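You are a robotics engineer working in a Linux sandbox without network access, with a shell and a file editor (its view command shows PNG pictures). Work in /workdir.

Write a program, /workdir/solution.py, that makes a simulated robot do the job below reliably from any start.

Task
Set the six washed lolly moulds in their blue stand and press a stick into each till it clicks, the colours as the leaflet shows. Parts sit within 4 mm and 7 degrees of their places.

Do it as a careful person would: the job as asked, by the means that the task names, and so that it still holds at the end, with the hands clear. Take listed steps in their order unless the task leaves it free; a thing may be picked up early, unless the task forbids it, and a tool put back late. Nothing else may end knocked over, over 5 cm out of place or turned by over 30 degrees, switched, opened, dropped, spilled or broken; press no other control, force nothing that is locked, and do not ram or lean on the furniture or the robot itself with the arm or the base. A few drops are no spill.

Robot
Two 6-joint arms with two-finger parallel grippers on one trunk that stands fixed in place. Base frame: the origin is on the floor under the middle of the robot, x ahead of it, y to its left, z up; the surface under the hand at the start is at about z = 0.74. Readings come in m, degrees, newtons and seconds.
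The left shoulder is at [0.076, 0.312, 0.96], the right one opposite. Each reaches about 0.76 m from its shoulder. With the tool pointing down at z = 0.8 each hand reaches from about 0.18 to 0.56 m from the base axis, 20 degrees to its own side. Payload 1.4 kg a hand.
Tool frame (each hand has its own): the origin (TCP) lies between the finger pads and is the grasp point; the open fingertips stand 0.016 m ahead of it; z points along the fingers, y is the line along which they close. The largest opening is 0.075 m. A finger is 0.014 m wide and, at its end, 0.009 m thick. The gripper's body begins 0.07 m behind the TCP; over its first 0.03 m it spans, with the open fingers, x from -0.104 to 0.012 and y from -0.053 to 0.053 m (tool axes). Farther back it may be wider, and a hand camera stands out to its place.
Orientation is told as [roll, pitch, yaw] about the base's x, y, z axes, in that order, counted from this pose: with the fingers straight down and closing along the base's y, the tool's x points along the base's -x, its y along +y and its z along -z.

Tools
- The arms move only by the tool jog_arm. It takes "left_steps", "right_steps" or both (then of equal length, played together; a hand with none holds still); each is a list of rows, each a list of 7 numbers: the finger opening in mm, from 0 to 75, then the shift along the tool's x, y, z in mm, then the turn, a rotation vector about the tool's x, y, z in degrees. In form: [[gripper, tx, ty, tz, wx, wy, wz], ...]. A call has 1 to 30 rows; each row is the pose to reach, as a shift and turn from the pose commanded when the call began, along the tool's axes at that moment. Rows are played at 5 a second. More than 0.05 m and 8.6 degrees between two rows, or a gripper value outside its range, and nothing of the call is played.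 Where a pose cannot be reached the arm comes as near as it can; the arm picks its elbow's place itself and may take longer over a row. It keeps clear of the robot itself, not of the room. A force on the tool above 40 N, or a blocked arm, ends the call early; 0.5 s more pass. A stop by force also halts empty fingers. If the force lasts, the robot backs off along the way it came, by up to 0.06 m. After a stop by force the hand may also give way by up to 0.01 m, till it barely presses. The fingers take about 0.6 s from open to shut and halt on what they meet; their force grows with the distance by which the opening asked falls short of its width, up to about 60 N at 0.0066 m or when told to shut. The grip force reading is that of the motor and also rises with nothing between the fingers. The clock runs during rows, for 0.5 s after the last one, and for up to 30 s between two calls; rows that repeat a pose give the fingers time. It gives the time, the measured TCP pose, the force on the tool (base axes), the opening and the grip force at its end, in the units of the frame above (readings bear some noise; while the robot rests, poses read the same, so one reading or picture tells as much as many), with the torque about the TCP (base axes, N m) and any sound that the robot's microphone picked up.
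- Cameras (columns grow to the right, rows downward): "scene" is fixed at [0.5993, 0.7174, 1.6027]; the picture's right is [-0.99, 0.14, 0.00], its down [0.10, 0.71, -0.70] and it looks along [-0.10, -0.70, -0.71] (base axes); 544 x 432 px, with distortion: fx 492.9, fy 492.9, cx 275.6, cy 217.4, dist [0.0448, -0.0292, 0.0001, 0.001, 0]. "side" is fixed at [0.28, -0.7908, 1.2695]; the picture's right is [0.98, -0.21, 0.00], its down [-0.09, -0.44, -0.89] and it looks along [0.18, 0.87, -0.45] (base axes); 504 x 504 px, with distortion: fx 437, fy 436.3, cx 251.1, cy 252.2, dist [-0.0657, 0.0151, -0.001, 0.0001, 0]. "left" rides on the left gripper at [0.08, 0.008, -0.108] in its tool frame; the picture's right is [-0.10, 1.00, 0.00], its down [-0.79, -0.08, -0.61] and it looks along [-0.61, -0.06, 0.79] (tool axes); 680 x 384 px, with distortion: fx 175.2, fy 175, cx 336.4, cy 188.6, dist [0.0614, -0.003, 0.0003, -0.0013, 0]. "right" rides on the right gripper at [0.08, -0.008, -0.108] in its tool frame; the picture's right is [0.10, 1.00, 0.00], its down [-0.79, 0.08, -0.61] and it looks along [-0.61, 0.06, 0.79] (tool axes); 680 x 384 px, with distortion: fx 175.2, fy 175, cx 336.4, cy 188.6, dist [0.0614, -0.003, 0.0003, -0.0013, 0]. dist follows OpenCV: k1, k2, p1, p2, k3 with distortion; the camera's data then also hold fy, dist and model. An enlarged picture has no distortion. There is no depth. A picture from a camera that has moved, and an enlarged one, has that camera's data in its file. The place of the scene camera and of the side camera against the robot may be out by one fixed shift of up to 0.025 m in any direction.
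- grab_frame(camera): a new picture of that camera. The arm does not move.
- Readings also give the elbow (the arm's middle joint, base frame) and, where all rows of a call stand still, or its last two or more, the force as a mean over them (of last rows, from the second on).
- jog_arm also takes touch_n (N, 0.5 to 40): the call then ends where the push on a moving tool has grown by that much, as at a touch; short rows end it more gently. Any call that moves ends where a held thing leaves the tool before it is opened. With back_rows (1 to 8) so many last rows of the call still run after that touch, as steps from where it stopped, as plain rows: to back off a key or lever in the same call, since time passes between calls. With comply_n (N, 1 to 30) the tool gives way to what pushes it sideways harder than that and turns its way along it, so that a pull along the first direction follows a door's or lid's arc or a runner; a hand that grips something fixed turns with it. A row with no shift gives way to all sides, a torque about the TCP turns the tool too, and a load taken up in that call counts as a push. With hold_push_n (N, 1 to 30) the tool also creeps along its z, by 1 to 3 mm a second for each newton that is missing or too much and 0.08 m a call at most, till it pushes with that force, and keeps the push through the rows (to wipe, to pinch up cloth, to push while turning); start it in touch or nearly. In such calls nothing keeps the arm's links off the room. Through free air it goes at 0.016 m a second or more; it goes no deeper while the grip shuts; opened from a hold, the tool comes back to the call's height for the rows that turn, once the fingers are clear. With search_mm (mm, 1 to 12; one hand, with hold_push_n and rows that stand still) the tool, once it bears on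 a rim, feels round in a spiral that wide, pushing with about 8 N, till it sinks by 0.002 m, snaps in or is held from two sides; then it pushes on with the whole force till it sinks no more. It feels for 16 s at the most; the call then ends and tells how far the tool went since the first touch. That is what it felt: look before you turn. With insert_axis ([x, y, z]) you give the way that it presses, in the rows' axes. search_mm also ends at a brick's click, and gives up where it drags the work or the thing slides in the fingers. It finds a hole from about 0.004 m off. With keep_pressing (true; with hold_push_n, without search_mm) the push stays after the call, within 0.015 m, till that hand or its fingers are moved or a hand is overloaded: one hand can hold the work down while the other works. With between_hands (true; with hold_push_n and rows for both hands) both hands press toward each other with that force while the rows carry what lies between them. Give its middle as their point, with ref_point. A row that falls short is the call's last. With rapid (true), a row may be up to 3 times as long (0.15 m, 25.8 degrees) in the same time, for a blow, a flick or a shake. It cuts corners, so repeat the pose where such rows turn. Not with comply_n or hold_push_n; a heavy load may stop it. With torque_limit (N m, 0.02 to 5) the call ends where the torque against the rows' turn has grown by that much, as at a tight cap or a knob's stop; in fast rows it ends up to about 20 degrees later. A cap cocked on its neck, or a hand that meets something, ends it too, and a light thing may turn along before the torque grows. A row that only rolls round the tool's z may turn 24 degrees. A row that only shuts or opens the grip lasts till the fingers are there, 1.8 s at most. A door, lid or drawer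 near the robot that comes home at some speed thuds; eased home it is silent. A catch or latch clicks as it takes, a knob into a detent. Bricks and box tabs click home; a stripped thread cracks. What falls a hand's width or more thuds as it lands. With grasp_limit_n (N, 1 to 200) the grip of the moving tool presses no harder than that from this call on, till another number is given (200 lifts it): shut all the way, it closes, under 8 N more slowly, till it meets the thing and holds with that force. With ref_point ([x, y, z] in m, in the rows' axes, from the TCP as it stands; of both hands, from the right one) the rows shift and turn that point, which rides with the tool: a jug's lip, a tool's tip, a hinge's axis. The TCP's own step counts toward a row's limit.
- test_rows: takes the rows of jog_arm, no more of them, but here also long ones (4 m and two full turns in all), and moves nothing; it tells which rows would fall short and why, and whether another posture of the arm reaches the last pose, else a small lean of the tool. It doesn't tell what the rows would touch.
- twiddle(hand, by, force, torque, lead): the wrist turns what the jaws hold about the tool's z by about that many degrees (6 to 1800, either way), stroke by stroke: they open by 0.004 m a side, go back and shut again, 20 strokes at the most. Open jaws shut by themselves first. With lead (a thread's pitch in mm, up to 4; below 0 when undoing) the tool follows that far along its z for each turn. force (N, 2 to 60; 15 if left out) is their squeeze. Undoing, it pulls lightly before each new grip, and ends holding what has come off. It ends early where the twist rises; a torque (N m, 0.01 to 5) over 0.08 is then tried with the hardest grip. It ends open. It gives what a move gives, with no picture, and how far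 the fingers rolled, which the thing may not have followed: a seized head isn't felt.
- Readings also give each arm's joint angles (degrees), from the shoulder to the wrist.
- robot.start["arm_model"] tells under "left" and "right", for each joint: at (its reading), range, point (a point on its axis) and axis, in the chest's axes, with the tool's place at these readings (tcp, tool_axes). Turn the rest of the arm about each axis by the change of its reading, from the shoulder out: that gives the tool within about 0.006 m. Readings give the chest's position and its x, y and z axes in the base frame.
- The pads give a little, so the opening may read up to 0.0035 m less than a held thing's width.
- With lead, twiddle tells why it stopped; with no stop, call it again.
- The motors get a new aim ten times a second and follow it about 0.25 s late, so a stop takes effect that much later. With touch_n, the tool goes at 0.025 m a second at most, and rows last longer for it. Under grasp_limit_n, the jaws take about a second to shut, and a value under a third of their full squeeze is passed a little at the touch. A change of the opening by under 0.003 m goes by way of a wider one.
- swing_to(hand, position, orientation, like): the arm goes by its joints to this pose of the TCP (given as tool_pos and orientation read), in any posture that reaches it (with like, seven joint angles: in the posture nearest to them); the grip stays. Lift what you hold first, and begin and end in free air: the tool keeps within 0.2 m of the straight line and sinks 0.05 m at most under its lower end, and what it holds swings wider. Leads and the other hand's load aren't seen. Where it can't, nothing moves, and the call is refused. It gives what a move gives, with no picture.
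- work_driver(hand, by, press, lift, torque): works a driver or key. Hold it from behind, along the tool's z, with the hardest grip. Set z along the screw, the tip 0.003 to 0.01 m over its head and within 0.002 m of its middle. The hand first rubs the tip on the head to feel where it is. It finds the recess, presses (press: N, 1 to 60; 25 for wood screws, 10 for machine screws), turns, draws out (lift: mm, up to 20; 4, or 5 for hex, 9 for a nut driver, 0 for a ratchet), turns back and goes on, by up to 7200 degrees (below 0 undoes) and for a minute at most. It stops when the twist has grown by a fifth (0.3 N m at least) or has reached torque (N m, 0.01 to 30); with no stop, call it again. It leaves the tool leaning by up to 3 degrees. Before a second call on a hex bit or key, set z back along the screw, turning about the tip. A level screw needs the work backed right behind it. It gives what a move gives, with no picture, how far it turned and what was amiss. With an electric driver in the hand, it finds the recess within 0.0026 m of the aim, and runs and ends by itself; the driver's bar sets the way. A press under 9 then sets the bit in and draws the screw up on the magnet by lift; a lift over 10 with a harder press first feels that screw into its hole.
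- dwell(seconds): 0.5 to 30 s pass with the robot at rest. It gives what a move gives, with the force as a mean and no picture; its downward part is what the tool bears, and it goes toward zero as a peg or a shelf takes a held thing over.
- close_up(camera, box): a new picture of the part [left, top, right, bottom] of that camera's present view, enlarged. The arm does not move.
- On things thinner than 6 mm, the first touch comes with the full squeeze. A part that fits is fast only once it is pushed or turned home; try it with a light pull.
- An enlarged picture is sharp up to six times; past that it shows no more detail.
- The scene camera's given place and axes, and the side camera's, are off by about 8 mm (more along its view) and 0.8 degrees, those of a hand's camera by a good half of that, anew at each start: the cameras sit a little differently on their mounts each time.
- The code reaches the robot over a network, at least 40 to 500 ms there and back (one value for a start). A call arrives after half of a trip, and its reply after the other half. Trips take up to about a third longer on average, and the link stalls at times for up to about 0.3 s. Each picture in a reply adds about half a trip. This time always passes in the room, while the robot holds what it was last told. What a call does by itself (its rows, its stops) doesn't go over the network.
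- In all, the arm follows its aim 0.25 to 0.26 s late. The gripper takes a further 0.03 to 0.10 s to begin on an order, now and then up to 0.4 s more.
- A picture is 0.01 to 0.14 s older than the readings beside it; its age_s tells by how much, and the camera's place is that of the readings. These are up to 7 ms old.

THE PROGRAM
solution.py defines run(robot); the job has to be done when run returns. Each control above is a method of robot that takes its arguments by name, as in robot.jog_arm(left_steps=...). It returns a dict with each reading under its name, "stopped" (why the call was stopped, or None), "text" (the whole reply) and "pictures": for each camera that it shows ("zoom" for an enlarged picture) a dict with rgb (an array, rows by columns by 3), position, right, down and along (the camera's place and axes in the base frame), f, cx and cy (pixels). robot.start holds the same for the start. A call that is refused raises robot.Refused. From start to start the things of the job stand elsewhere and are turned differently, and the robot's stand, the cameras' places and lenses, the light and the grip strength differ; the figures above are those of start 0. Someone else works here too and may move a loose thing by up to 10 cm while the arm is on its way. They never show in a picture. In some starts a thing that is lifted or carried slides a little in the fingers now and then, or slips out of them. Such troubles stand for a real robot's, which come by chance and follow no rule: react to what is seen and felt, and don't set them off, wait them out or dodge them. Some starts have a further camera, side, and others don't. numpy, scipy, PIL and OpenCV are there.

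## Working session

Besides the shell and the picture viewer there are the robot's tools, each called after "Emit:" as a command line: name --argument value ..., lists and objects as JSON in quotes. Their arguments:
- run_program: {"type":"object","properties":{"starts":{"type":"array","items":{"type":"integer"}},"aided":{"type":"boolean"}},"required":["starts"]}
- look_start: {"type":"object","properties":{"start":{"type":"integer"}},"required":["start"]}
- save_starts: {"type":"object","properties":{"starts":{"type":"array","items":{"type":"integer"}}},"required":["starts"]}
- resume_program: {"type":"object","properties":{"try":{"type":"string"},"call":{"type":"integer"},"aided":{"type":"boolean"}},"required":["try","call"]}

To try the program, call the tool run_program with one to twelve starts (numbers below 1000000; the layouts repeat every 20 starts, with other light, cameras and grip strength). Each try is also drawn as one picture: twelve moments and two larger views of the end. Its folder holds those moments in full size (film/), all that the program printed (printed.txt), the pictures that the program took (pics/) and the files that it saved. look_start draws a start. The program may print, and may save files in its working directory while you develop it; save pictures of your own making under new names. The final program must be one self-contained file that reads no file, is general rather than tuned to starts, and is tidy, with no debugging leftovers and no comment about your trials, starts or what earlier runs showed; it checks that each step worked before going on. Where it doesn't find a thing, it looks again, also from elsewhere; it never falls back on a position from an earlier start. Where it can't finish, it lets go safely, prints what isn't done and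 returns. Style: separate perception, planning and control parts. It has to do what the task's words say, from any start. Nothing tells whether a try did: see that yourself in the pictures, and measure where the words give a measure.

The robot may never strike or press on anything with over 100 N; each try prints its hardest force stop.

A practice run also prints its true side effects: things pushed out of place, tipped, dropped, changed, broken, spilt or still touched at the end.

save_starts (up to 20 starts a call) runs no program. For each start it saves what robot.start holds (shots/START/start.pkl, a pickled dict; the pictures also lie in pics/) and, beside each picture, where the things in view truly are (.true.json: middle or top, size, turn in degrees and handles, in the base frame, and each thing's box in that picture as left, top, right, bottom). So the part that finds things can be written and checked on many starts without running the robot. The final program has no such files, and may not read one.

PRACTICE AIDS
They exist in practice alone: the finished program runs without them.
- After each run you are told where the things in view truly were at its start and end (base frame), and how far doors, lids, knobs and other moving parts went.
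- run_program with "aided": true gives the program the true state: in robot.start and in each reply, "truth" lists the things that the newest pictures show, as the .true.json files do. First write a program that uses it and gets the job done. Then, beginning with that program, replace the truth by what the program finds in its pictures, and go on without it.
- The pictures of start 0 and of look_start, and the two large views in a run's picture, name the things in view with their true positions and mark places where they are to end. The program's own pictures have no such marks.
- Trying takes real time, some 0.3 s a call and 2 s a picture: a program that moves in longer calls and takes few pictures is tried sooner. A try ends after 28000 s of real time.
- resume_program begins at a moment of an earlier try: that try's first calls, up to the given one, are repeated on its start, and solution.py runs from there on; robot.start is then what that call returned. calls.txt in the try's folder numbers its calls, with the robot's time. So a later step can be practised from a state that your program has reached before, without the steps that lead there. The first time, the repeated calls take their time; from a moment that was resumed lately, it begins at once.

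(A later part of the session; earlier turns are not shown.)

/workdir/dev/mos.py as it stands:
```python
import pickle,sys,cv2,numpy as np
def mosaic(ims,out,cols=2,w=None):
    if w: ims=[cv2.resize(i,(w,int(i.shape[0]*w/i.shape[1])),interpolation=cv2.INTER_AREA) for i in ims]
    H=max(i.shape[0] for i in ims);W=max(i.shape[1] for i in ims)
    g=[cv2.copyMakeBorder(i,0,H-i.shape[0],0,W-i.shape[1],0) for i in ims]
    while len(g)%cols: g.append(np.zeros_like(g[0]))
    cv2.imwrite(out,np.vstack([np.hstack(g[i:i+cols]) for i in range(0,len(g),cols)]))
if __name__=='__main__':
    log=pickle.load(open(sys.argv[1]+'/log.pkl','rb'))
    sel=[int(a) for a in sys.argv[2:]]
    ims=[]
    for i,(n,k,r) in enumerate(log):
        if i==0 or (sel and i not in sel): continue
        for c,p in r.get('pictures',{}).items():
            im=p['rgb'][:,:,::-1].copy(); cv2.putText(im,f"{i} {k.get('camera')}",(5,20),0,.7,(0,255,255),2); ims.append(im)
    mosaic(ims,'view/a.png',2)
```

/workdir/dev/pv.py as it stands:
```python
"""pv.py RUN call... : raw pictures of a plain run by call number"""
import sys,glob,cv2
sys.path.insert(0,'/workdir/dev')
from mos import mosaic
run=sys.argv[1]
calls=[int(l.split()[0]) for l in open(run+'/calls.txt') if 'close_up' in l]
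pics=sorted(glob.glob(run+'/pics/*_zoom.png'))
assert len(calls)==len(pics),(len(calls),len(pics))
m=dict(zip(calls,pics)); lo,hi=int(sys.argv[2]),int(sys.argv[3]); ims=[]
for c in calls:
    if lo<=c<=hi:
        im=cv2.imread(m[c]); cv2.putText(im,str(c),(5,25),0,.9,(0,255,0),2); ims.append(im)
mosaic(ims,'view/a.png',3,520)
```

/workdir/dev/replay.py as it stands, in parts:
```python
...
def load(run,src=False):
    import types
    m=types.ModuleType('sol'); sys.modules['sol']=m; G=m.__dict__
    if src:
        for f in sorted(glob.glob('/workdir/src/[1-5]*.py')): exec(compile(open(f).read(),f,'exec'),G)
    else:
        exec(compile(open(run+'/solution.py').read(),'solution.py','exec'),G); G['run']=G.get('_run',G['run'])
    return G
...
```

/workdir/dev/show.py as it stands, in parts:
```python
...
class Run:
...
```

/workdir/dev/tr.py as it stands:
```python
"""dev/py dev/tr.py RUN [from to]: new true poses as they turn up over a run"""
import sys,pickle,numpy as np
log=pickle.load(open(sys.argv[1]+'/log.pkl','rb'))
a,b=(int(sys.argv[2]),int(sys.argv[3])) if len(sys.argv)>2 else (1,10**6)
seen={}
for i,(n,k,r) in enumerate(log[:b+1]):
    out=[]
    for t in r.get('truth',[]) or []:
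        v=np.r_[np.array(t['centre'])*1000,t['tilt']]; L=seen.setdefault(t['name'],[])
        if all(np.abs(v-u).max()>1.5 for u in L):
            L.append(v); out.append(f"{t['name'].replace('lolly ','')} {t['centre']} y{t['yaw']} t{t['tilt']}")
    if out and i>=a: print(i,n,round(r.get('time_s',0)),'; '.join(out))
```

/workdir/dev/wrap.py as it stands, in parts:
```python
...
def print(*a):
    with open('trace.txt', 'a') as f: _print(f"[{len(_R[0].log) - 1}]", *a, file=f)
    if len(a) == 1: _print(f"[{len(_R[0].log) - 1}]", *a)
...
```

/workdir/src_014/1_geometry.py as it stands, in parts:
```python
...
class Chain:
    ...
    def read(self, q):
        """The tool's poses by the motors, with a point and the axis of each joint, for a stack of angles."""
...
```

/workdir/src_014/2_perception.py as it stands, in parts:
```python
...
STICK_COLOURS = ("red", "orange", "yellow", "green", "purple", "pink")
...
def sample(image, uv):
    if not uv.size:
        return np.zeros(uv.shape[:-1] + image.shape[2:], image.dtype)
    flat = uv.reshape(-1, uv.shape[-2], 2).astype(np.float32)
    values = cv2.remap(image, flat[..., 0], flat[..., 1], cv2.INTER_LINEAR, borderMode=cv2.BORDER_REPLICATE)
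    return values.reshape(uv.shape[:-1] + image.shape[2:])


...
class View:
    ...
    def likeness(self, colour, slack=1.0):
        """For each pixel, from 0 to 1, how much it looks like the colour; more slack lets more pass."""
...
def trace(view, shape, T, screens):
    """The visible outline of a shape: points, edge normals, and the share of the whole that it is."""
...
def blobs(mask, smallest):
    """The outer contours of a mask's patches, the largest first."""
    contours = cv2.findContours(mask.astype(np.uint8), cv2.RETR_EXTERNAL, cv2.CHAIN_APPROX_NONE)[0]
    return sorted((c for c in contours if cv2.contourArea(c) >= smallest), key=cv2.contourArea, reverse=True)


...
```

Emit:
run_program --starts '[108,105,103,110]' --aided true

```text
start 108: the program ran to its end; ended at 746 s after 421 calls; force stops 0; side effects: none; picture: runs/016_start108/film.png
truly, at the start (base frame, m): lolly mould middle [0.583, 0.325, 0.771], turned -90.0 degrees; lolly mould middle [0.583, 0.25, 0.771], turned -90.0 degrees; lolly mould middle [0.583, 0.175, 0.771], turned -90.0 degrees; lolly mould middle [0.413, 0.325, 0.771], turned -90.0 degrees; lolly mould middle [0.413, 0.25, 0.771], turned -90.0 degrees; lolly mould middle [0.413, 0.175, 0.771], turned -90.0 degrees; lolly stick middle [0.405, -0.31, 0.802], turned -90.0 degrees; lolly stick middle [0.405, -0.21, 0.802], turned -90.0 degrees; lolly stick middle [0.485, -0.31, 0.802], turned -90.0 degrees; lolly stick middle [0.565, -0.21, 0.802], turned -90.0 degrees; lolly stick middle [0.565, -0.31, 0.802], turned -90.0 degrees; lolly stick middle [0.485, -0.21, 0.802], turned -90.0 degrees
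truly, at the end (base frame, m): lolly mould middle [0.449, 0.056, 0.803], turned 141.0 degrees; lolly mould middle [0.449, -0.076, 0.803], turned 131.0 degrees; lolly mould middle [0.522, -0.009, 0.803], turned -167.0 degrees; lolly mould middle [0.449, -0.009, 0.803], turned 118.0 degrees; lolly mould middle [0.52, 0.056, 0.803], turned -144.0 degrees; lolly mould middle [0.521, -0.077, 0.803], turned 135.0 degrees; lolly stick middle [0.52, 0.056, 0.838], turned -30.0 degrees; lolly stick middle [0.522, -0.009, 0.838], turned -119.0 degrees; lolly stick middle [0.521, -0.077, 0.838], turned -40.0 degrees; lolly stick middle [0.449, 0.056, 0.838], turned -63.0 degrees; lolly stick middle [0.449, -0.009, 0.838], turned -72.0 degrees; lolly stick middle [0.449, -0.076, 0.838], turned -70.0 degrees
[103] back middle mould: the white mould is not where it was expected
[118] back middle mould: the fingers did not close on the white mould
[421] All six moulds stand with their sticks clicked in.

start 105: the program ran to its end; ended at 83 s after 54 calls; force stops 0; side effects: none; picture: runs/016_start105/film.png
truly, at the start (base frame, m): lolly mould middle [0.583, 0.325, 0.771], turned -90.0 degrees; lolly mould middle [0.583, 0.25, 0.771], turned -90.0 degrees; lolly mould middle [0.583, 0.175, 0.771], turned -90.0 degrees; lolly mould middle [0.413, 0.325, 0.771], turned -90.0 degrees; lolly mould middle [0.413, 0.25, 0.771], turned -90.0 degrees; lolly mould middle [0.413, 0.175, 0.771], turned -90.0 degrees; lolly stick middle [0.405, -0.31, 0.802], turned -90.0 degrees; lolly stick middle [0.405, -0.21, 0.802], turned -90.0 degrees; lolly stick middle [0.485, -0.31, 0.802], turned -90.0 degrees; lolly stick middle [0.565, -0.21, 0.802],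 turned -90.0 degrees; lolly stick middle [0.565, -0.31, 0.802], turned -90.0 degrees; lolly stick middle [0.485, -0.21, 0.802], turned -90.0 degrees
truly, at the end (base frame, m): lolly mould middle [0.583, 0.325, 0.771], turned -90.0 degrees; lolly mould middle [0.583, 0.25, 0.771], turned -90.0 degrees; lolly mould middle [0.583, 0.175, 0.771], turned -90.0 degrees; lolly mould middle [0.413, 0.325, 0.771], turned -90.0 degrees; lolly mould middle [0.413, 0.25, 0.771], turned -90.0 degrees; lolly mould middle [0.413, 0.175, 0.771], turned -90.0 degrees; lolly stick middle [0.405, -0.31, 0.802], turned -90.0 degrees; lolly stick middle [0.405, -0.21, 0.802], turned -90.0 degrees; lolly stick middle [0.485, -0.31, 0.802], turned -90.0 degrees; lolly stick middle [0.565, -0.21, 0.802], turned -90.0 degrees; lolly stick middle [0.565, -0.31, 0.802], turned -90.0 degrees; lolly stick middle [0.485, -0.21, 0.802], turned -90.0 degrees
[53] Traceback (most recent call last):
  File "solution.py", line 1865, in run
    job.do()
    ~~~~~~^^
  File "solution.py", line 1836, in do
    self.read_leaflet()
    ~~~~~~~~~~~~~~~~~^^
  File "solution.py", line 1494, in read_leaflet
    raise Trouble("the leaflet could not be read")
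<run_path>.Trouble: the leaflet could not be read

[53] Stopped: the leaflet could not be read
[54] Not done: back right mould, back middle mould, back left mould, front right mould, front middle mould, front left mould, back right stick, back middle stick, back left stick, front right stick, front middle stick, front left stick

start 103: the program ran to its end; ended at 657 s after 383 calls; force stops 1, the hardest at 40 N; side effects: none; picture: runs/016_start103/film.png
truly, at the start (base frame, m): lolly mould middle [0.583, 0.325, 0.771], turned -90.0 degrees; lolly mould middle [0.583, 0.25, 0.771], turned -90.0 degrees; lolly mould middle [0.583, 0.175, 0.771], turned -90.0 degrees; lolly mould middle [0.413, 0.325, 0.771], turned -90.0 degrees; lolly mould middle [0.413, 0.25, 0.771], turned -90.0 degrees; lolly mould middle [0.413, 0.175, 0.771], turned -90.0 degrees; lolly stick middle [0.405, -0.31, 0.802], turned -90.0 degrees; lolly stick middle [0.405, -0.21, 0.802], turned -90.0 degrees; lolly stick middle [0.485, -0.31, 0.802], turned -90.0 degrees; lolly stick middle [0.565, -0.21, 0.802], turned -90.0 degrees; lolly stick middle [0.565, -0.31, 0.802], turned -90.0 degrees; lolly stick middle [0.485, -0.21, 0.802], turned -90.0 degrees; mould stand middle [0.485, -0.01, 0.783], turned -90.0 degrees; wooden draining board middle [0.505, -0.01, 0.771], turned -90.0 degrees
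truly, at the end (base frame, m): lolly mould middle [0.447, 0.057, 0.803], turned 165.0 degrees; lolly mould middle [0.448, -0.078, 0.803], turned 140.0 degrees; lolly mould middle [0.52, -0.009, 0.803], turned 144.0 degrees; lolly mould middle [0.448, -0.011, 0.803], turned 123.0 degrees; lolly mould middle [0.519, 0.056, 0.803], turned 133.0 degrees; lolly mould middle [0.52, -0.078, 0.803], turned -146.0 degrees; lolly stick middle [0.519, 0.056, 0.838], turned -49.0 degrees; lolly stick middle [0.52, -0.009, 0.838], turned -48.0 degrees; lolly stick middle [0.52, -0.078, 0.838], turned -55.0 degrees; lolly stick middle [0.447, 0.057, 0.838], turned -69.0 degrees; lolly stick middle [0.448, -0.011, 0.838], turned -68.0 degrees; lolly stick middle [0.448, -0.078, 0.838], turned -65.0 degrees
[383] All six moulds stand with their sticks clicked in.

start 110: the program ran to its end; ended at 612 s after 367 calls; force stops 0; side effects: none; picture: runs/016_start110/film.png
truly, at the start (base frame, m): lolly mould middle [0.583, 0.325, 0.771], turned -90.0 degrees; lolly mould middle [0.583, 0.25, 0.771], turned -90.0 degrees; lolly mould middle [0.583, 0.175, 0.771], turned -90.0 degrees; lolly mould middle [0.413, 0.325, 0.771], turned -90.0 degrees; lolly mould middle [0.413, 0.25, 0.771], turned -90.0 degrees; lolly mould middle [0.413, 0.175, 0.771], turned -90.0 degrees; lolly stick middle [0.405, -0.31, 0.802], turned -90.0 degrees; lolly stick middle [0.405, -0.21, 0.802], turned -90.0 degrees; lolly stick middle [0.485, -0.31, 0.802], turned -90.0 degrees; lolly stick middle [0.565, -0.21, 0.802], turned -90.0 degrees; lolly stick middle [0.565, -0.31, 0.802], turned -90.0 degrees; lolly stick middle [0.485, -0.21, 0.802], turned -90.0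 degrees; mould stand middle [0.485, -0.01, 0.783], turned -90.0 degrees; wooden draining board middle [0.505, -0.01, 0.771], turned -90.0 degrees
truly, at the end (base frame, m): lolly mould middle [0.45, 0.057, 0.803], turned 144.0 degrees; lolly mould middle [0.45, -0.078, 0.803], turned 127.0 degrees; lolly mould middle [0.521, -0.01, 0.803], turned 146.0 degrees; lolly mould middle [0.448, -0.009, 0.803], turned 127.0 degrees; lolly mould middle [0.522, 0.056, 0.803], turned -146.0 degrees; lolly mould middle [0.52, -0.079, 0.803], turned 138.0 degrees; lolly stick middle [0.522, 0.056, 0.838], turned -31.0 degrees; lolly stick middle [0.521, -0.01, 0.838], turned -46.0 degrees; lolly stick middle [0.52, -0.079, 0.838], turned -79.0 degrees; lolly stick middle [0.45, 0.057, 0.838], turned -66.0 degrees; lolly stick middle [0.448, -0.009, 0.838], turned -68.0 degrees; lolly stick middle [0.45, -0.078, 0.838], turned -69.0 degrees
[367] All six moulds stand with their sticks clicked in.
```

```bash
cd /workdir && cat runs/016_start105/trace.txt | cut -c1-200 | head -30; python3 dev/pv.py runs/016_start105 38 54; cat dev/lib.py
```

```text
[9] calib left 0.9 1.0 [-4.1 -3.  -0.9 -0.8  0.6 -0.3]
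[11] calib left 0.83 0.97 [1.3 0.5 0.4 0.2 0.1 0. ]
[13] calib left 0.82 1.0 [-0.2 -0.4  0.1 -0.3  0.1 -0.1]
[15] calib left 0.82 0.99 [ 0.   0.5 -0.6  0.1 -0.  -0.1]
[25] calib right 0.89 1.0 [-1.3 -0.1  1.6 -0.1  0.  -0.1]
[27] calib right 0.8 1.0 [ 1.  -1.2 -0.2  0.3  0.1 -0.1]
[29] calib right 0.81 0.95 [ 0.3  0.7  1.9 -0.2 -0.3  0.1]
[31] calib right 0.8 0.98 [-0.3 -0.2 -0.8  0.   0.2 -0.1]
[34] calib left 0.81 1.0 [-0.4 -0.  -0.7 -0.   0.1 -0.2]
[36] leaflet 0.05 0.1 None
[38] leaflet 0.05 0.0 None
[41] leaflet -0.15 0.1 None
[43] leaflet -0.15 0.0 None
[46] leaflet 0.25 0.1 None
[48] leaflet 0.25 0.0 None
[51] leaflet -0.35 0.1 None
[53] leaflet -0.35 0.0 None
[53] Traceback (most recent call last):
  File "solution.py", line 1865, in run
    job.do()
    ~~~~~~^^
  File "solution.py", line 1836, in do
    self.read_leaflet()
    ~~~~~~~~~~~~~~~~~^^
  File "solution.py", line 1494, in read_leaflet
    raise Trouble("the leaflet could not be read")
<run_path>.Trouble: the leaflet could not be read

[53] Stopped: the leaflet could not be read
[54] Not done: back right mould, back middle mould, back left mould, front right mould, front middle mould, front left mould, back right stick, back middle stick, back left stick, front right stick, f
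import glob,pickle,sys,time
for f in sorted(glob.glob('/workdir/src/[1-5]*.py')): exec(compile(open(f).read(),f,'exec'))
sys.path.insert(0,'/workdir/dev')
from mos import mosaic
np.set_printoptions(precision=4,suppress=True,linewidth=200)
def overlay(view,items,k=1):
    im=cv2.resize(np.clip(view.image,0,255).astype(np.uint8)[:,:,::-1],None,fx=k,fy=k,interpolation=cv2.INTER_CUBIC).copy()
    for shape,T,screens in items:
        P,N,_=trace(view,shape,T,screens)
        for u in view.project(P): cv2.circle(im,(int((u[0]+.5)*k*16-8),int((u[1]+.5)*k*16-8)),11,(255,0,255) if not isinstance(shape,StandOutline) else (0,255,255),-1,cv2.LINE_AA,4)
    return im
```

View /workdir/view/a.png

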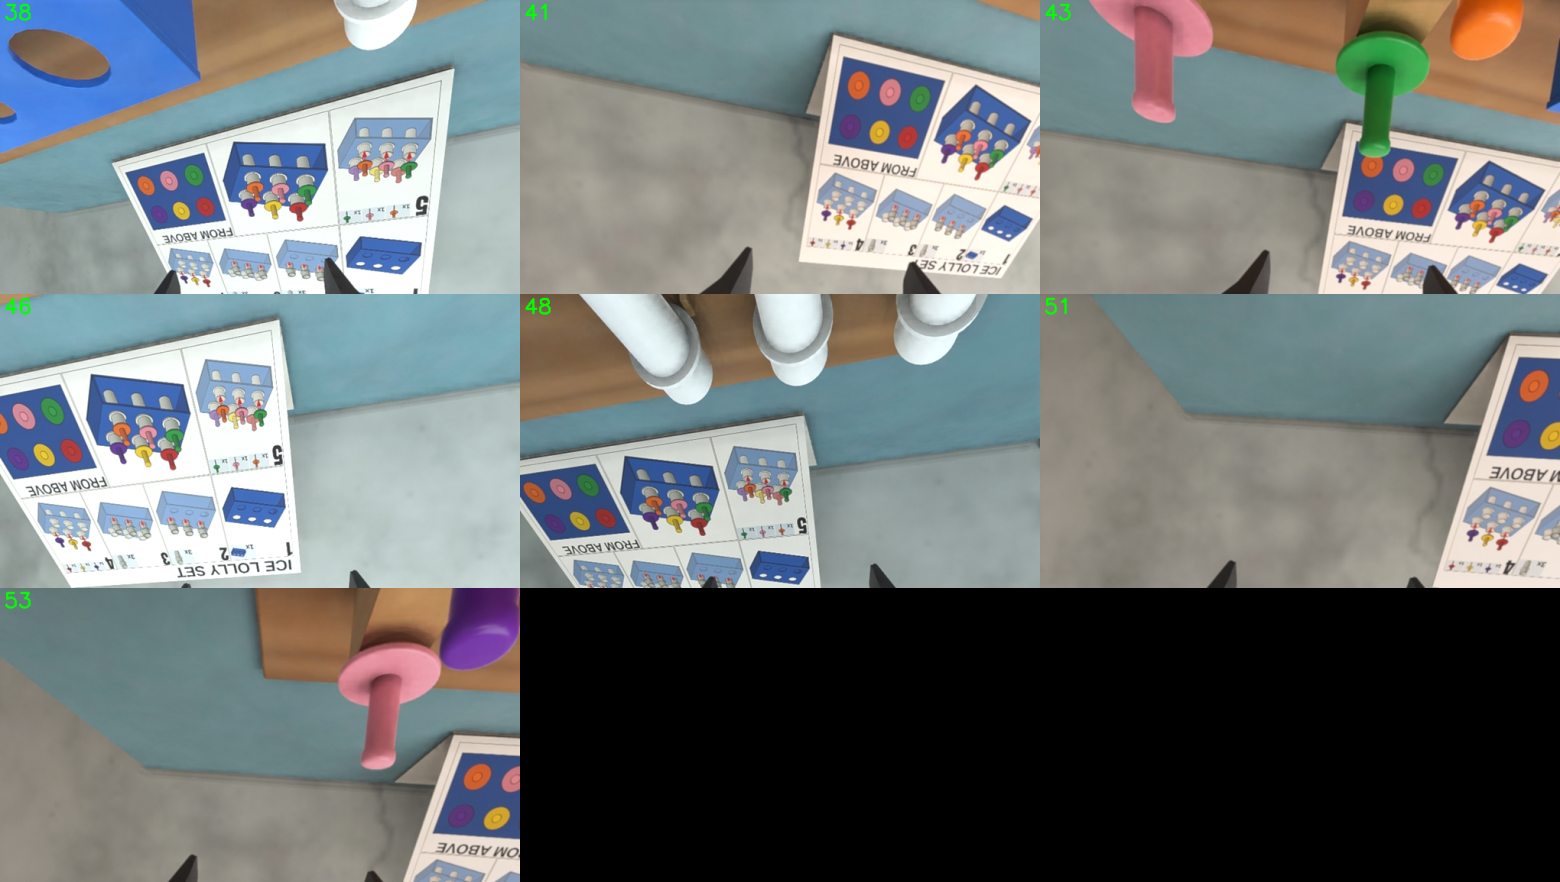

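```bash
cd /workdir && cat > dev/lf.py <<'E'
exec(open('/workdir/dev/show.py').read().split('if __name__')[0].split("a=sys.argv")[0])
R=Run(sys.argv[1])
for i in map(int,sys.argv[2:]):
    view=R.view(i); print(i,R.views[i]['gains'])
    blue=view.likeness('blue')
    for colour in STICK_COLOURS:
        out=[]
        for contour in blobs(view.likeness(colour) > 0.4, 40)[:8]:
            hull = cv2.convexHull(contour)
            if len(hull) < 5: continue
            centre, axes, _ = cv2.fitEllipse(hull)
            halo = centre + 1.35 * (hull[:, 0] - centre)
            oval = cv2.contourArea(contour) / max(np.pi * axes[0] * axes[1] / 4, 1)
            out.append((np.round(centre).tolist(),round(oval,2),round(float(np.mean(sample(blue, halo) > 0.4)),2)))
        print('  ',colour,out[:4])
E
sed -n 28,45p dev/show.py; dev/py dev/lf.py runs/016_start105 36 38 41
```

```text
                if refit and f['guess'] is not None: r=s.refit(f); T,su,se=r.pose,r.support,r.seen
                items.append((shape_of(f['shape']),T,s.screens(f))); label+=f" {f['colour']} {su:.2f}/{se:.2f}" if su<9 else ''
            im=overlay(s.view(i),items)
        cv2.putText(im,f"{s.name.split('start')[-1]}:{i}"+label,(5,18),0,.55,(0,255,0),2); return im
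if __name__=='__main__':
    a=sys.argv[1:]; ims=[]
    for x in a:
        if x.startswith('runs'): R=Run(x)
        elif x.lstrip('-').isdigit(): i=int(x); ims.append(R.image(i if i>0 else list(R.views)[i],'--refit' in a))
    if ims: mosaic(ims,'view/a.png',2 if len(ims)<=6 else 3,w=None if len(ims)<=6 else 500)
    else: print(list(R.views))
36 [1.0541 0.985  0.9651]
   red [([254.0, 168.0], 0.95, 1.0), ([383.0, 161.0], 0.51, 0.07)]
   orange [([172.0, 142.0], 0.94, 0.31), ([322.0, 129.0], 0.72, 0.0), ([477.0, 71.0], 0.71, 0.0)]
   yellow [([221.0, 178.0], 0.95, 1.0), ([348.0, 161.0], 0.58, 0.08)]
   green [([237.0, 117.0], 0.96, 1.0), ([396.0, 131.0], 0.58, 0.31), ([541.0, 71.0], 0.53, 0.0)]
   purple [([192.0, 188.0], 0.94, 1.0), ([316.0, 162.0], 0.49, 0.09)]
   pink [([203.0, 130.0], 0.95, 1.0), ([254.0, 168.0], 0.95, 1.0), ([357.0, 133.0], 0.59, 0.57), ([509.0, 70.0], 0.58, 0.0)]
38 [1.0541 0.985  0.9651]
   red [([268.0, 270.0], 0.94, 0.95), ([390.0, 276.0], 0.48, 0.0)]
   orange [([191.0, 243.0], 0.93, 0.07), ([333.0, 245.0], 0.82, 0.0), ([477.0, 216.0], 0.72, 0.0)]
   yellow [([237.0, 276.0], 0.93, 0.64), ([357.0, 273.0], 0.57, 0.08)]
   green [([253.0, 229.0], 0.95, 1.0), ([401.0, 255.0], 0.54, 0.29), ([534.0, 222.0], 0.51, 0.0)]
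   purple [([208.0, 280.0], 0.94, 1.0), ([328.0, 271.0], 0.45, 0.15)]
   pink [([221.0, 236.0], 0.94, 1.0), ([268.0, 271.0], 0.95, 1.0), ([366.0, 253.0], 0.58, 0.42), ([505.0, 218.0], 0.57, 0.0)]
41 [0.9603 1.0141 1.0282]
   red [([506.0, 180.0], 0.94, 0.94), ([604.0, 219.0], 0.81, 0.0)]
   orange [([443.0, 111.0], 0.95, 0.76), ([579.0, 177.0], 0.8, 0.0)]
   yellow [([470.0, 173.0], 0.95, 1.0), ([580.0, 212.0], 0.48, 0.0)]
   green [([522.0, 129.0], 0.95, 1.0), ([618.0, 207.0], 0.44, 0.22)]
   purple [([431.0, 166.0], 0.95, 1.0), ([560.0, 196.0], 0.83, 0.0)]
   pink [([484.0, 120.0], 0.96, 1.0), ([506.0, 180.0], 0.95, 1.0), ([598.0, 195.0], 0.55, 0.38)]
```

```bash
cd /workdir && awk -F'[][]' '$2>=99 && $2<=126' runs/016_start108/trace.txt | cut -c1-220; dev/py dev/tr.py runs/016_start108 98 128 | cut -c1-300; grep reply runs/016_start103/trace.txt | grep -v snap | cut -c1-250; dev/py dev/show.py runs/016_start108 101 103 109 111
```

```text
[99] check white mould 1.0 1.0 [ 4.6 -1.3  4.5  0.   0.4 -0. ]
[99] check white mould 1.0 1.0 [ 5.1 -1.4  4.2 -0.  -0.1  0. ]
[99] pick white mould left [ 0.365 -0.016 -0.931  0.57   0.179  0.764]
[101] sight white mould 0.29 0.94 [  6.5 -13.8   6.5  -0.1  -0.8   0.8]
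[103] back middle mould: the white mould is not where it was expected
[107] check white mould 0.99 1.0 [-1.4  0.5  2.1  0.   1.   0.1]
[107] found white mould [0.596 0.177 0.772] [ 0.999 -0.047  0.005] False
[109] check white mould 0.97 1.0 [-1.4  0.7  1.   0.   0.6 -0.3]
[109] check white mould 0.93 1.0 [-0.2  0.2 -1.3  0.   0.  -0. ]
[109] pick white mould left [ 0.346 -0.016 -0.938  0.542  0.182  0.761]
[111] sight white mould 1.0 1.0 [ 0.7  0.4  0.2 -0.  -0.1  0.1]
[115] grip 0.036 0.0274 [ 9.1 -3.   0.1] [ 1.1 -0.3  0.8 -0.  -0.2 -0.2]
[118] back middle mould: the fingers did not close on the white mould
[121] check white mould 1.0 1.0 [-0.4  0.2  2.2  0.   0.5  0.2]
[121] check white mould 1.0 1.0 [ 0.5 -0.8  1.2  0.  -0.  -0.1]
[121] pick white mould left [ 0.769 -0.036 -0.638  0.563  0.181  0.761]
[123] sight white mould 0.93 1.0 [-0.5 -0.8 -0.6  0.1  1.5 -0.1]
127 jog_arm 252 mould [0.583, 0.173, 0.772] y-91.0 t90
128 jog_arm 253 mould [0.583, 0.174, 0.803] y-91.0 t90
[233] reply left stopped in row 1 (left hand): the force on the tool passed its limit at 40 N (the readings are from after the stop); the commanded pose is now the measured one None 0.0283 [-8.  -0.5  0.9] [0.563 0.339 0.761] []Traceback (most recent call last):
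  File "/workdir/dev/show.py", line 36, in <module>
    elif x.lstrip('-').isdigit(): i=int(x); ims.append(R.image(i if i>0 else list(R.views)[i],'--refit' in a))
                                                       ~~~~~~~^^^^^^^^^^^^^^^^^^^^^^^^^^^^^^^^^^^^^^^^^^^^^^^
  File "/workdir/dev/show.py", line 22, in image
    if i not in s.views: im=s.pic(i)['rgb'][:,:,::-1].copy(); label=''
                            ~~~~~^^^
  File "/workdir/dev/show.py", line 15, in pic
    p=list(s.log[i][2]['pictures'].values())[0]; return dict(p,rgb=cv2.imdecode(p['rgb'],1))
      ~~~~~~~~~~~~~~~~~~~~~~~~~~~~~~~~~~~~~~^^^
IndexError: list index out of range
```

View /workdir/view/a.png

```text
The path /workdir/view/a.png does not exist. Please provide a valid path.
```

```bash
cd /workdir && dev/py dev/show.py runs/016_start108 99 101 109 111; cat > dev/calls.py <<'E'
import pickle,sys,numpy as np
log=pickle.load(open(sys.argv[1]+'/log.pkl','rb'))
for i in range(int(sys.argv[2]),int(sys.argv[3])+1):
    n,k,r=log[i]; key=[x for x in k if x.endswith('_steps')]
    side=key[0].split('_')[0] if key else sys.argv[4] if len(sys.argv)>4 else 'left'
    print(i,n,side,len(k[key[0]]) if key else '',{a:b for a,b in k.items() if a not in key},r.get('time_s'),r.get(side+'_tool_pos'),r.get(side+'_joint angles'),r.get(side+'_gripper_width'),r.get(side+'_ft_force'),[p.get('age_s') for p in r.get('pictures',{}).values()],(r.get('stopped') or '')[:60])
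E
python3 dev/calls.py runs/016_start108 94 124
```

```text
94 close_up left  {'camera': 'right', 'box': [142, 0, 542, 226]} None None None None None [0.027] 
95 jog_arm right 15 {} 180.1 [0.3269, -0.4712, 1.0083] [-31.9, 4.0, 0.0, 93.4, 65.6, 91.3, -0.5] 0.0534 [4.1, -2.9, 3.7] [] 
96 jog_arm left 13 {} 183.3 [0.5623, 0.1897, 0.9384] [12.2, 58.2, 0.0, 26.7, 77.4, 89.6, 0.1] 0.0481 [9.4, -1.8, 0.7] [] 
97 dwell left  {'seconds': 1.5} 185.5 [0.5632, 0.189, 0.9386] [12.3, 58.0, 0.0, 27.1, 76.9, 89.6, 0.1] 0.0481 [9.6, -2.5, 2.2] [] 
98 jog_arm left 1 {} 186.6 [0.5633, 0.1895, 0.9385] [12.2, 59.2, 0.0, 24.7, 78.4, 89.5, -0.1] 0.0749 [9.4, -1.7, 0.7] [] 
99 close_up left  {'camera': 'left', 'box': [90, 0, 626, 303]} None None None None None [0.047] 
100 jog_arm left 4 {} 190.0 [0.5671, 0.1749, 0.8188] [14.1, 54.9, 0.0, 60.6, 45.1, 93.4, 10.4] 0.0482 [-8.9, 3.4, -0.2] [] 
101 close_up left  {'camera': 'left', 'box': [257, 104, 433, 203]} None None None None None [0.029] 
102 jog_arm left 1 {} 211.2 [0.566, 0.1748, 0.8173] [14.1, 55.3, 0.0, 60.2, 45.6, 93.4, 10.4] 0.0482 [-3.2, 0.5, 0.0] [] 
103 jog_arm left 3 {} 212.5 [0.5496, 0.1752, 0.8591] [14.6, 48.3, 0.0, 63.4, 49.0, 93.8, 10.9] 0.0482 [9.6, -2.4, -0.6] [] 
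104 jog_arm left 5 {} 214.2 [0.5201, 0.1212, 0.9755] [25.4, 44.9, 0.0, 43.6, 73.7, 112.4, 43.0] 0.0482 [0.4, -0.1, -2.2] [] 
105 dwell left  {'seconds': 1.5} 216.3 [0.5201, 0.1211, 0.9758] [25.4, 44.9, 0.0, 43.6, 73.6, 112.4, 43.0] 0.0482 [2.5, -1.3, -0.9] [] 
106 jog_arm left 1 {} 217.4 [0.5191, 0.122, 0.9773] [25.5, 44.3, 0.0, 44.4, 73.3, 112.8, 43.1] 0.0752 [6.8, -3.3, 2.8] [] 
107 close_up left  {'camera': 'left', 'box': [152, 0, 540, 219]} None None None None None [0.029] 
108 jog_arm left 2 {} 220.2 [0.544, 0.1361, 0.929] [22.8, 46.0, 0.0, 52.7, 61.8, 112.3, 41.1] 0.0752 [-0.1, -0.3, 2.1] [] 
109 close_up left  {'camera': 'left', 'box': [13, 0, 604, 334]} None None None None None [0.032] 
110 jog_arm left 6 {} 225.6 [0.5329, 0.1793, 0.8114] [14.5, 49.2, 0.0, 72.6, 41.3, 93.5, 11.4] 0.0451 [2.1, -1.2, 0.8] [] 
111 close_up left  {'camera': 'left', 'box': [259, 128, 429, 224]} None None None None None [0.018] 
112 jog_arm left 3 {'touch_n': 20} 228.7 [0.549, 0.1792, 0.767] [14.0, 57.8, 0.0, 67.1, 39.0, 93.2, 10.4] 0.0451 [-9.5, 1.5, 1.9] [] 
113 jog_arm left 1 {} 229.5 [0.5509, 0.1811, 0.7666] [13.7, 57.8, 0.0, 67.2, 38.6, 93.1, 10.4] 0.0451 [-1.2, -1.5, -1.6] [] 
114 jog_arm left 1 {} 230.5 [0.5516, 0.1805, 0.7696] [13.9, 57.8, 0.0, 66.5, 39.3, 93.5, 10.4] 0.0451 [-4.6, 1.3, -0.8] [] 
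115 jog_arm left 1 {} 232.1 [0.552, 0.1801, 0.7703] [13.9, 57.6, 0.0, 66.7, 39.1, 93.4, 10.5] 0.036 [9.1, -3.0, 0.1] [] 
116 jog_arm left 1 {} 233.2 [0.5522, 0.1806, 0.7704] [13.8, 57.6, 0.0, 66.6, 39.1, 93.3, 10.5] 0.0453 [-0.7, -0.1, -1.8] [] 
117 jog_arm left 3 {} 234.4 [0.5367, 0.1805, 0.8124] [14.3, 50.1, 0.0, 70.7, 42.4, 93.3, 10.5] 0.0453 [5.1, -1.5, -1.2] [] 
118 jog_arm left 3 {} 235.7 [0.5186, 0.1799, 0.8541] [15.0, 43.7, 0.0, 72.4, 47.8, 93.9, 11.6] 0.0453 [-5.0, 1.5, -1.3] [] 
119 jog_arm left 9 {} 238.2 [0.5624, 0.2391, 0.926] [3.0, 41.2, 0.0, 62.1, 54.4, 68.8, -39.1] 0.0453 [-0.4, 0.1, -2.7] [] 
120 jog_arm left 1 {} 239.3 [0.5624, 0.239, 0.9283] [2.9, 41.2, 0.0, 61.7, 54.9, 68.3, -39.4] 0.0749 [2.7, -0.8, 0.2] [] 
121 close_up left  {'camera': 'left', 'box': [173, 0, 522, 197]} None None None None None [0.026] 
122 jog_arm left 9 {} 245.8 [0.538, 0.1817, 0.7893] [17.0, 37.1, 0.0, 113.3, -15.9, 101.4, 8.1] 0.0479 [4.3, -0.5, -3.2] [] 
123 close_up left  {'camera': 'left', 'box': [255, 115, 425, 211]} None None None None None [0.046] 
124 jog_arm left 1 {} 247.2 [0.5408, 0.1788, 0.7938] [17.2, 36.9, 0.0, 112.0, -14.1, 101.5, 8.7] 0.0479 [-2.3, 1.4, -1.7] [] 
```

View /workdir/view/a.png

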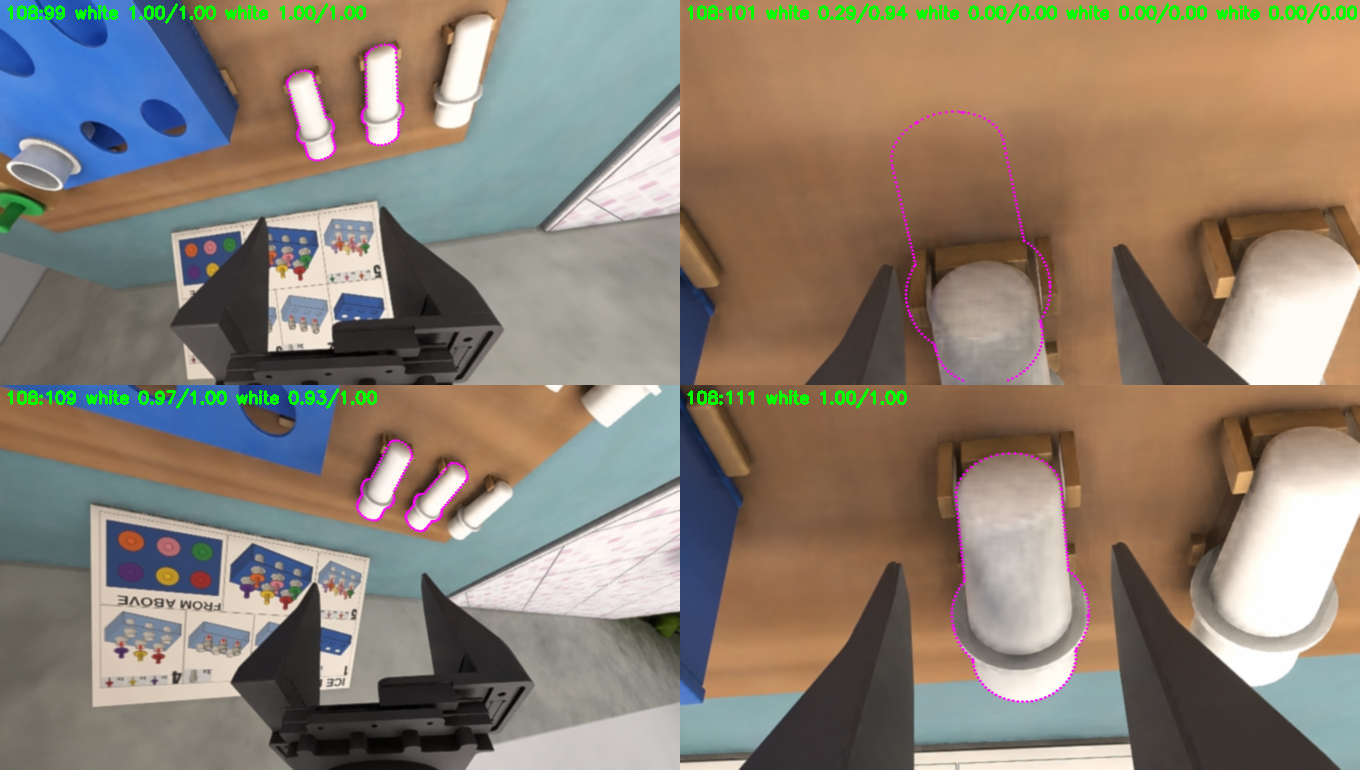

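```bash
cd /workdir && cat dev/x_settle.py; cat runs/013_start1/printed.txt | cut -c1-220 | head -50
```

```text
def run(robot):
    arm = Arm(robot, 'left'); arm.partner = Arm(robot, 'right')
    A = DEG * np.array([25.5, 4.7, 90.3, 72.8, 82.1, -38.3]); B = DEG * np.array([11.1, 49.0, 29.3, 78.8, 81.0, -24.5])
    C = DEG * np.array([10, 35, 80, 30, 90, 0.]); D = DEG * np.array([-30, -15, 115, 61, 91, 0.])
    def move(q, ease, slow, still):
        R = arm.chain.read(np.linspace(arm.q, q, 60))[0]
        moves = gap(R[:-1], R[1:])
        rows = np.maximum(np.linalg.norm(moves[:, :3], axis=1) / ROW_SHIFT, np.linalg.norm(moves[:, 3:], axis=1) / ROW_TURN)
        passed = np.r_[0, np.cumsum(rows + 1e-9)]
        times = np.linspace(0, 1, int(slow * passed[-1]) + 2)[1:]
        spots = np.interp(passed[-1] * (times - ease * np.sin(2 * np.pi * times) / (2 * np.pi)), passed, range(len(passed)))
        before = np.minimum(spots.astype(int), len(moves) - 1)
        path = [twisted(R[i], moves[i] * (spot - i)) for i, spot in zip(before, spots)]
        path += [path[-1]] * still
        t0 = arm.play(path[:30])['time_s']; return len(path), t0
    def grey(): 
        p = robot.close_up(camera='left', box=[153, 0, 493, 192])['pictures']['zoom']; return cv2.cvtColor(p['rgb'], cv2.COLOR_RGB2GRAY), p
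    for name, (a, b) in dict(AB=(A, B), DC=(D, C)).items():
        for ease, slow, still in ((.3, 1.35, 0), (.3, 1.35, 1), (.3, 1.35, 2), (.8, 1.85, 0), (.8, 1.85, 1)):
            move(a, .3, 1.35, 0); n, t0 = move(b, ease, slow, still)
            ims = [grey() for _ in range(4)]; t1 = robot.dwell(seconds=1)['time_s']; last = grey(); out = []
            pts = cv2.goodFeaturesToTrack(last[0][:300], 60, .02, 10)
            for im, p in ims:
                nx, st, _ = cv2.calcOpticalFlowPyrLK(last[0], im, pts, None, winSize=(31, 31), maxLevel=4)
                out.append(f"{np.median(np.linalg.norm((nx - pts)[st[:, 0] > 0], axis=2)):.1f}px/{np.linalg.norm(p['position'] - last[1]['position']) * 1000:.1f}mm/{p['age_s']}")
            print(f"{name} {ease} {still} rows {n} dt {t1 - t0:.1f} " + ' '.join(out))
AB 0.3 0 rows 7 dt 2.0 38.6px/3.0mm/0.018 38.2px/2.1mm/0.028 33.0px/1.9mm/0.038 28.5px/2.0mm/0.034
AB 0.3 1 rows 8 dt 2.0 15.3px/0.3mm/0.048 8.3px/0.3mm/0.048 0.5px/0.2mm/0.024 0.4px/0.0mm/0.044
AB 0.3 2 rows 9 dt 2.0 0.4px/0.1mm/0.027 0.5px/0.1mm/0.047 0.4px/0.1mm/0.047 0.4px/0.1mm/0.034
AB 0.8 0 rows 10 dt 2.0 58.9px/0.8mm/0.027 55.2px/0.7mm/0.037 46.8px/0.8mm/0.024 40.5px/0.6mm/0.024
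AB 0.8 1 rows 11 dt 2.0 8.6px/0.9mm/0.017 1.8px/0.3mm/0.017 0.9px/0.1mm/0.037 0.8px/0.0mm/0.047
DC 0.3 0 rows 13 dt 2.0 0.3px/0.1mm/0.017 0.4px/0.1mm/0.027 1.0px/0.1mm/0.037 0.7px/0.1mm/0.047
DC 0.3 1 rows 14 dt 2.0 0.5px/0.1mm/0.017 0.3px/0.1mm/0.037 0.2px/0.1mm/0.047 0.7px/0.1mm/0.023
DC 0.3 2 rows 15 dt 2.0 0.3px/0.1mm/0.016 0.3px/0.1mm/0.026 0.7px/0.1mm/0.046 0.8px/0.1mm/0.023
DC 0.8 0 rows 17 dt 2.1 0.2px/0.2mm/0.026 0.3px/0.2mm/0.036 0.8px/0.2mm/0.019 0.4px/0.2mm/0.019
DC 0.8 1 rows 18 dt 2.0 1.7px/0.1mm/0.046 0.5px/0.1mm/0.033 1.7px/0.1mm/0.043 0.4px/0.0mm/0.019
```

```bash
cd /workdir && cat > dev/lag.py <<'E'
import pickle,sys,re,glob,numpy as np
rows=[]
for run in sys.argv[1:]:
    try: log=pickle.load(open(run+'/log.pkl','rb'))
    except Exception: continue
    for line in open(run+'/trace.txt'):
        m=re.match(r'\[(\d+)\] (sight|calib|stand|mould) .*?([\d.]+) ([\d.]+) \[(.*)\]',line)
        if not m: continue
        i=int(m[1]); d=np.array(m[5].split(),float)
        if log[i][0]!='close_up' or log[i-1][0]!='jog_arm': continue
        side=log[i][1]['camera']; k=log[i-1][1].get(side+'_steps')
        if not k or len(k)<3: continue
        q1=np.array(log[i-1][2][side+'_joint angles'])
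        j=i-2
        while side+'_joint angles' not in log[j][2]: j-=1
        q0=np.array(log[j][2][side+'_joint angles'])
        rows.append((np.linalg.norm(d[:3]),float(m[3]),m[2],run[5:],i,len(k),q0[3],q1[3],np.abs(q1-q0).max()/len(k),(q1-q0).round(0)))
rows.sort(key=lambda r:-r[0] if r[1]>.6 else -99)
print(len(rows))
for r in rows[:32]: print('%.1f %.2f %s %s %d n=%d elbow %.0f->%.0f rate %.1f %s'%r)
a=np.array([(r[0],r[6],r[7],r[8]) for r in rows if r[2]=='sight' and r[1]>.6])
for lo,hi in ((0,30),(30,40),(40,50),(50,70),(70,180)):
    s=(a[:,1]>=lo)&(a[:,1]<hi); print('start elbow',lo,hi,s.sum(),np.percentile(a[s,0],[50,90,100]).round(1) if s.any() else '')
for lo,hi in ((0,4),(4,6),(6,8),(8,10),(10,30)):
    s=(a[:,3]>=lo)&(a[:,3]<hi); print('rate',lo,hi,s.sum(),np.percentile(a[s,0],[50,90,100]).round(1) if s.any() else '')
E
python3 dev/lag.py runs/010_* runs/011_* runs/014_* runs/016_*
```

```text
578
7.3 0.27 sight 010_start14 52 n=5 elbow 85->124 rate 8.3 [  4.  -3.   0.  38. -41.   8.  26.]
0.5 0.33 sight 010_start2 287 n=27 elbow 111->110 rate 3.8 [  90.   54.    0.   -2. -103.   -6.  -13.]
3.1 0.36 sight 011_start1 394 n=25 elbow 68->108 rate 4.6 [-22.   5.   0.  40. -46. -26. 115.]
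15.1 0.21 sight 011_start1 403 n=20 elbow 77->155 rate 6.3 [  24.    5.    0.   78. -126.   31.  -54.]
14.8 0.27 sight 011_start1 509 n=6 elbow 54->73 rate 4.5 [ -3.  -4.   0.  19. -20. -11. -27.]
5.2 0.29 sight 014_start12 52 n=5 elbow 82->121 rate 8.4 [  3.  -2.   0.  39. -42.   7.  21.]
16.4 0.38 sight 014_start5 99 n=4 elbow 23->53 rate 7.5 [  1.  -2.   0.  30. -28.   4.  12.]
16.6 0.29 sight 016_start108 101 n=4 elbow 25->61 rate 9.0 [  2.  -4.   0.  36. -33.   4.  10.]
16.7 1.00 sight 014_start5 109 n=6 elbow 57->62 rate 4.4 [-12.   9.   0.   5. -12. -27. -27.]
12.5 0.90 calib 010_start14 9 n=7 elbow 53->120 rate 11.3 [  7. -24.   0.  66. -79.  -1.  -0.]
11.7 0.90 calib 016_start103 25 n=7 elbow 54->122 rate 11.0 [  4. -26.   0.  68. -77.  -1.   1.]
10.7 0.91 calib 011_start3 26 n=7 elbow 54->121 rate 10.9 [  4. -26.   0.  67. -76.  -1.   1.]
9.5 0.82 sight 011_start19 331 n=15 elbow 37->133 rate 6.6 [  8. -30.   0.  96. -98.   7. -60.]
7.1 0.90 calib 011_start19 10 n=7 elbow 54->119 rate 11.0 [  6. -24.   0.  65. -77.  -2.  -1.]
6.9 0.94 sight 016_start108 397 n=3 elbow 57->81 rate 9.5 [  2.  -2.   0.  24. -28.   7.  14.]
6.9 0.91 calib 010_start2 25 n=7 elbow 52->121 rate 11.2 [  6. -26.   0.  69. -79.   1.  -2.]
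6.4 0.90 calib 014_start19 10 n=7 elbow 54->119 rate 11.0 [  7. -24.   0.  65. -77.  -2.  -0.]
6.4 1.00 sight 011_start3 289 n=17 elbow 97->69 rate 3.9 [ 67.  39.   0. -28. -20.  -5.  -6.]
6.3 0.69 sight 011_start1 412 n=11 elbow 74->122 rate 4.6 [ -9.  -9.   0.  48. -48.  -2.  50.]
6.3 0.83 sight 014_start5 402 n=24 elbow 102->116 rate 2.7 [ 54.  11.   0.  14. -46. -35. -64.]
6.3 0.90 calib 011_start4 9 n=7 elbow 53->121 rate 11.4 [  8. -25.   0.  68. -80.  -0.   0.]
6.0 0.96 sight 014_start12 382 n=3 elbow 64->79 rate 6.4 [  0.   3.   0.  14. -19.   0.   1.]
6.0 0.90 calib 016_start108 25 n=6 elbow 54->118 rate 12.2 [  3. -23.   0.  65. -73.  -2.  -5.]
5.9 0.92 sight 014_start19 446 n=3 elbow 64->77 rate 5.9 [ -1.   4.   0.  13. -18.  -3.  -6.]
5.7 1.00 sight 014_start7 428 n=3 elbow 64->79 rate 6.8 [ -0.   2.   0.  15. -20.  -1.  -2.]
5.6 1.00 sight 010_start0 331 n=4 elbow 59->80 rate 6.5 [  3.  -2.   0.  22. -26.   8.  16.]
5.6 1.00 sight 011_start1 482 n=3 elbow 62->76 rate 6.2 [  1.   3.   0.  14. -18.   5.  12.]
5.6 0.94 sight 014_start5 512 n=3 elbow 62->76 rate 6.3 [  1.   3.   0.  14. -19.   4.  11.]
5.4 0.77 sight 014_start5 414 n=24 elbow 100->117 rate 2.6 [ 54.  10.   0.  17. -48. -32. -63.]
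5.3 1.00 sight 010_start14 342 n=3 elbow 62->74 rate 6.0 [ -0.   4.   0.  12. -18.  -3.  -7.]
5.2 0.89 mould 014_start5 519 n=14 elbow 65->48 rate 2.3 [ 33.   4.   0. -17.  13.   1.   1.]
5.2 0.98 sight 011_start4 396 n=3 elbow 62->76 rate 6.1 [ -0.   3.   0.  13. -18.  -1.  -1.]
start elbow 0 30 0 
start elbow 30 40 8 [2.2 5.6 9.5]
start elbow 40 50 20 [2.  3.1 4.4]
start elbow 50 70 82 [ 2.3  5.3 16.7]
start elbow 70 180 176 [1.8 3.5 6.4]
rate 0 4 94 [1.9 3.7 6.4]
rate 4 6 51 [ 2.1  4.  16.7]
rate 6 8 67 [2.1 5.3 9.5]
rate 8 10 59 [1.5 3.1 6.9]
rate 10 30 15 [1.8 2.9 3.3]
```

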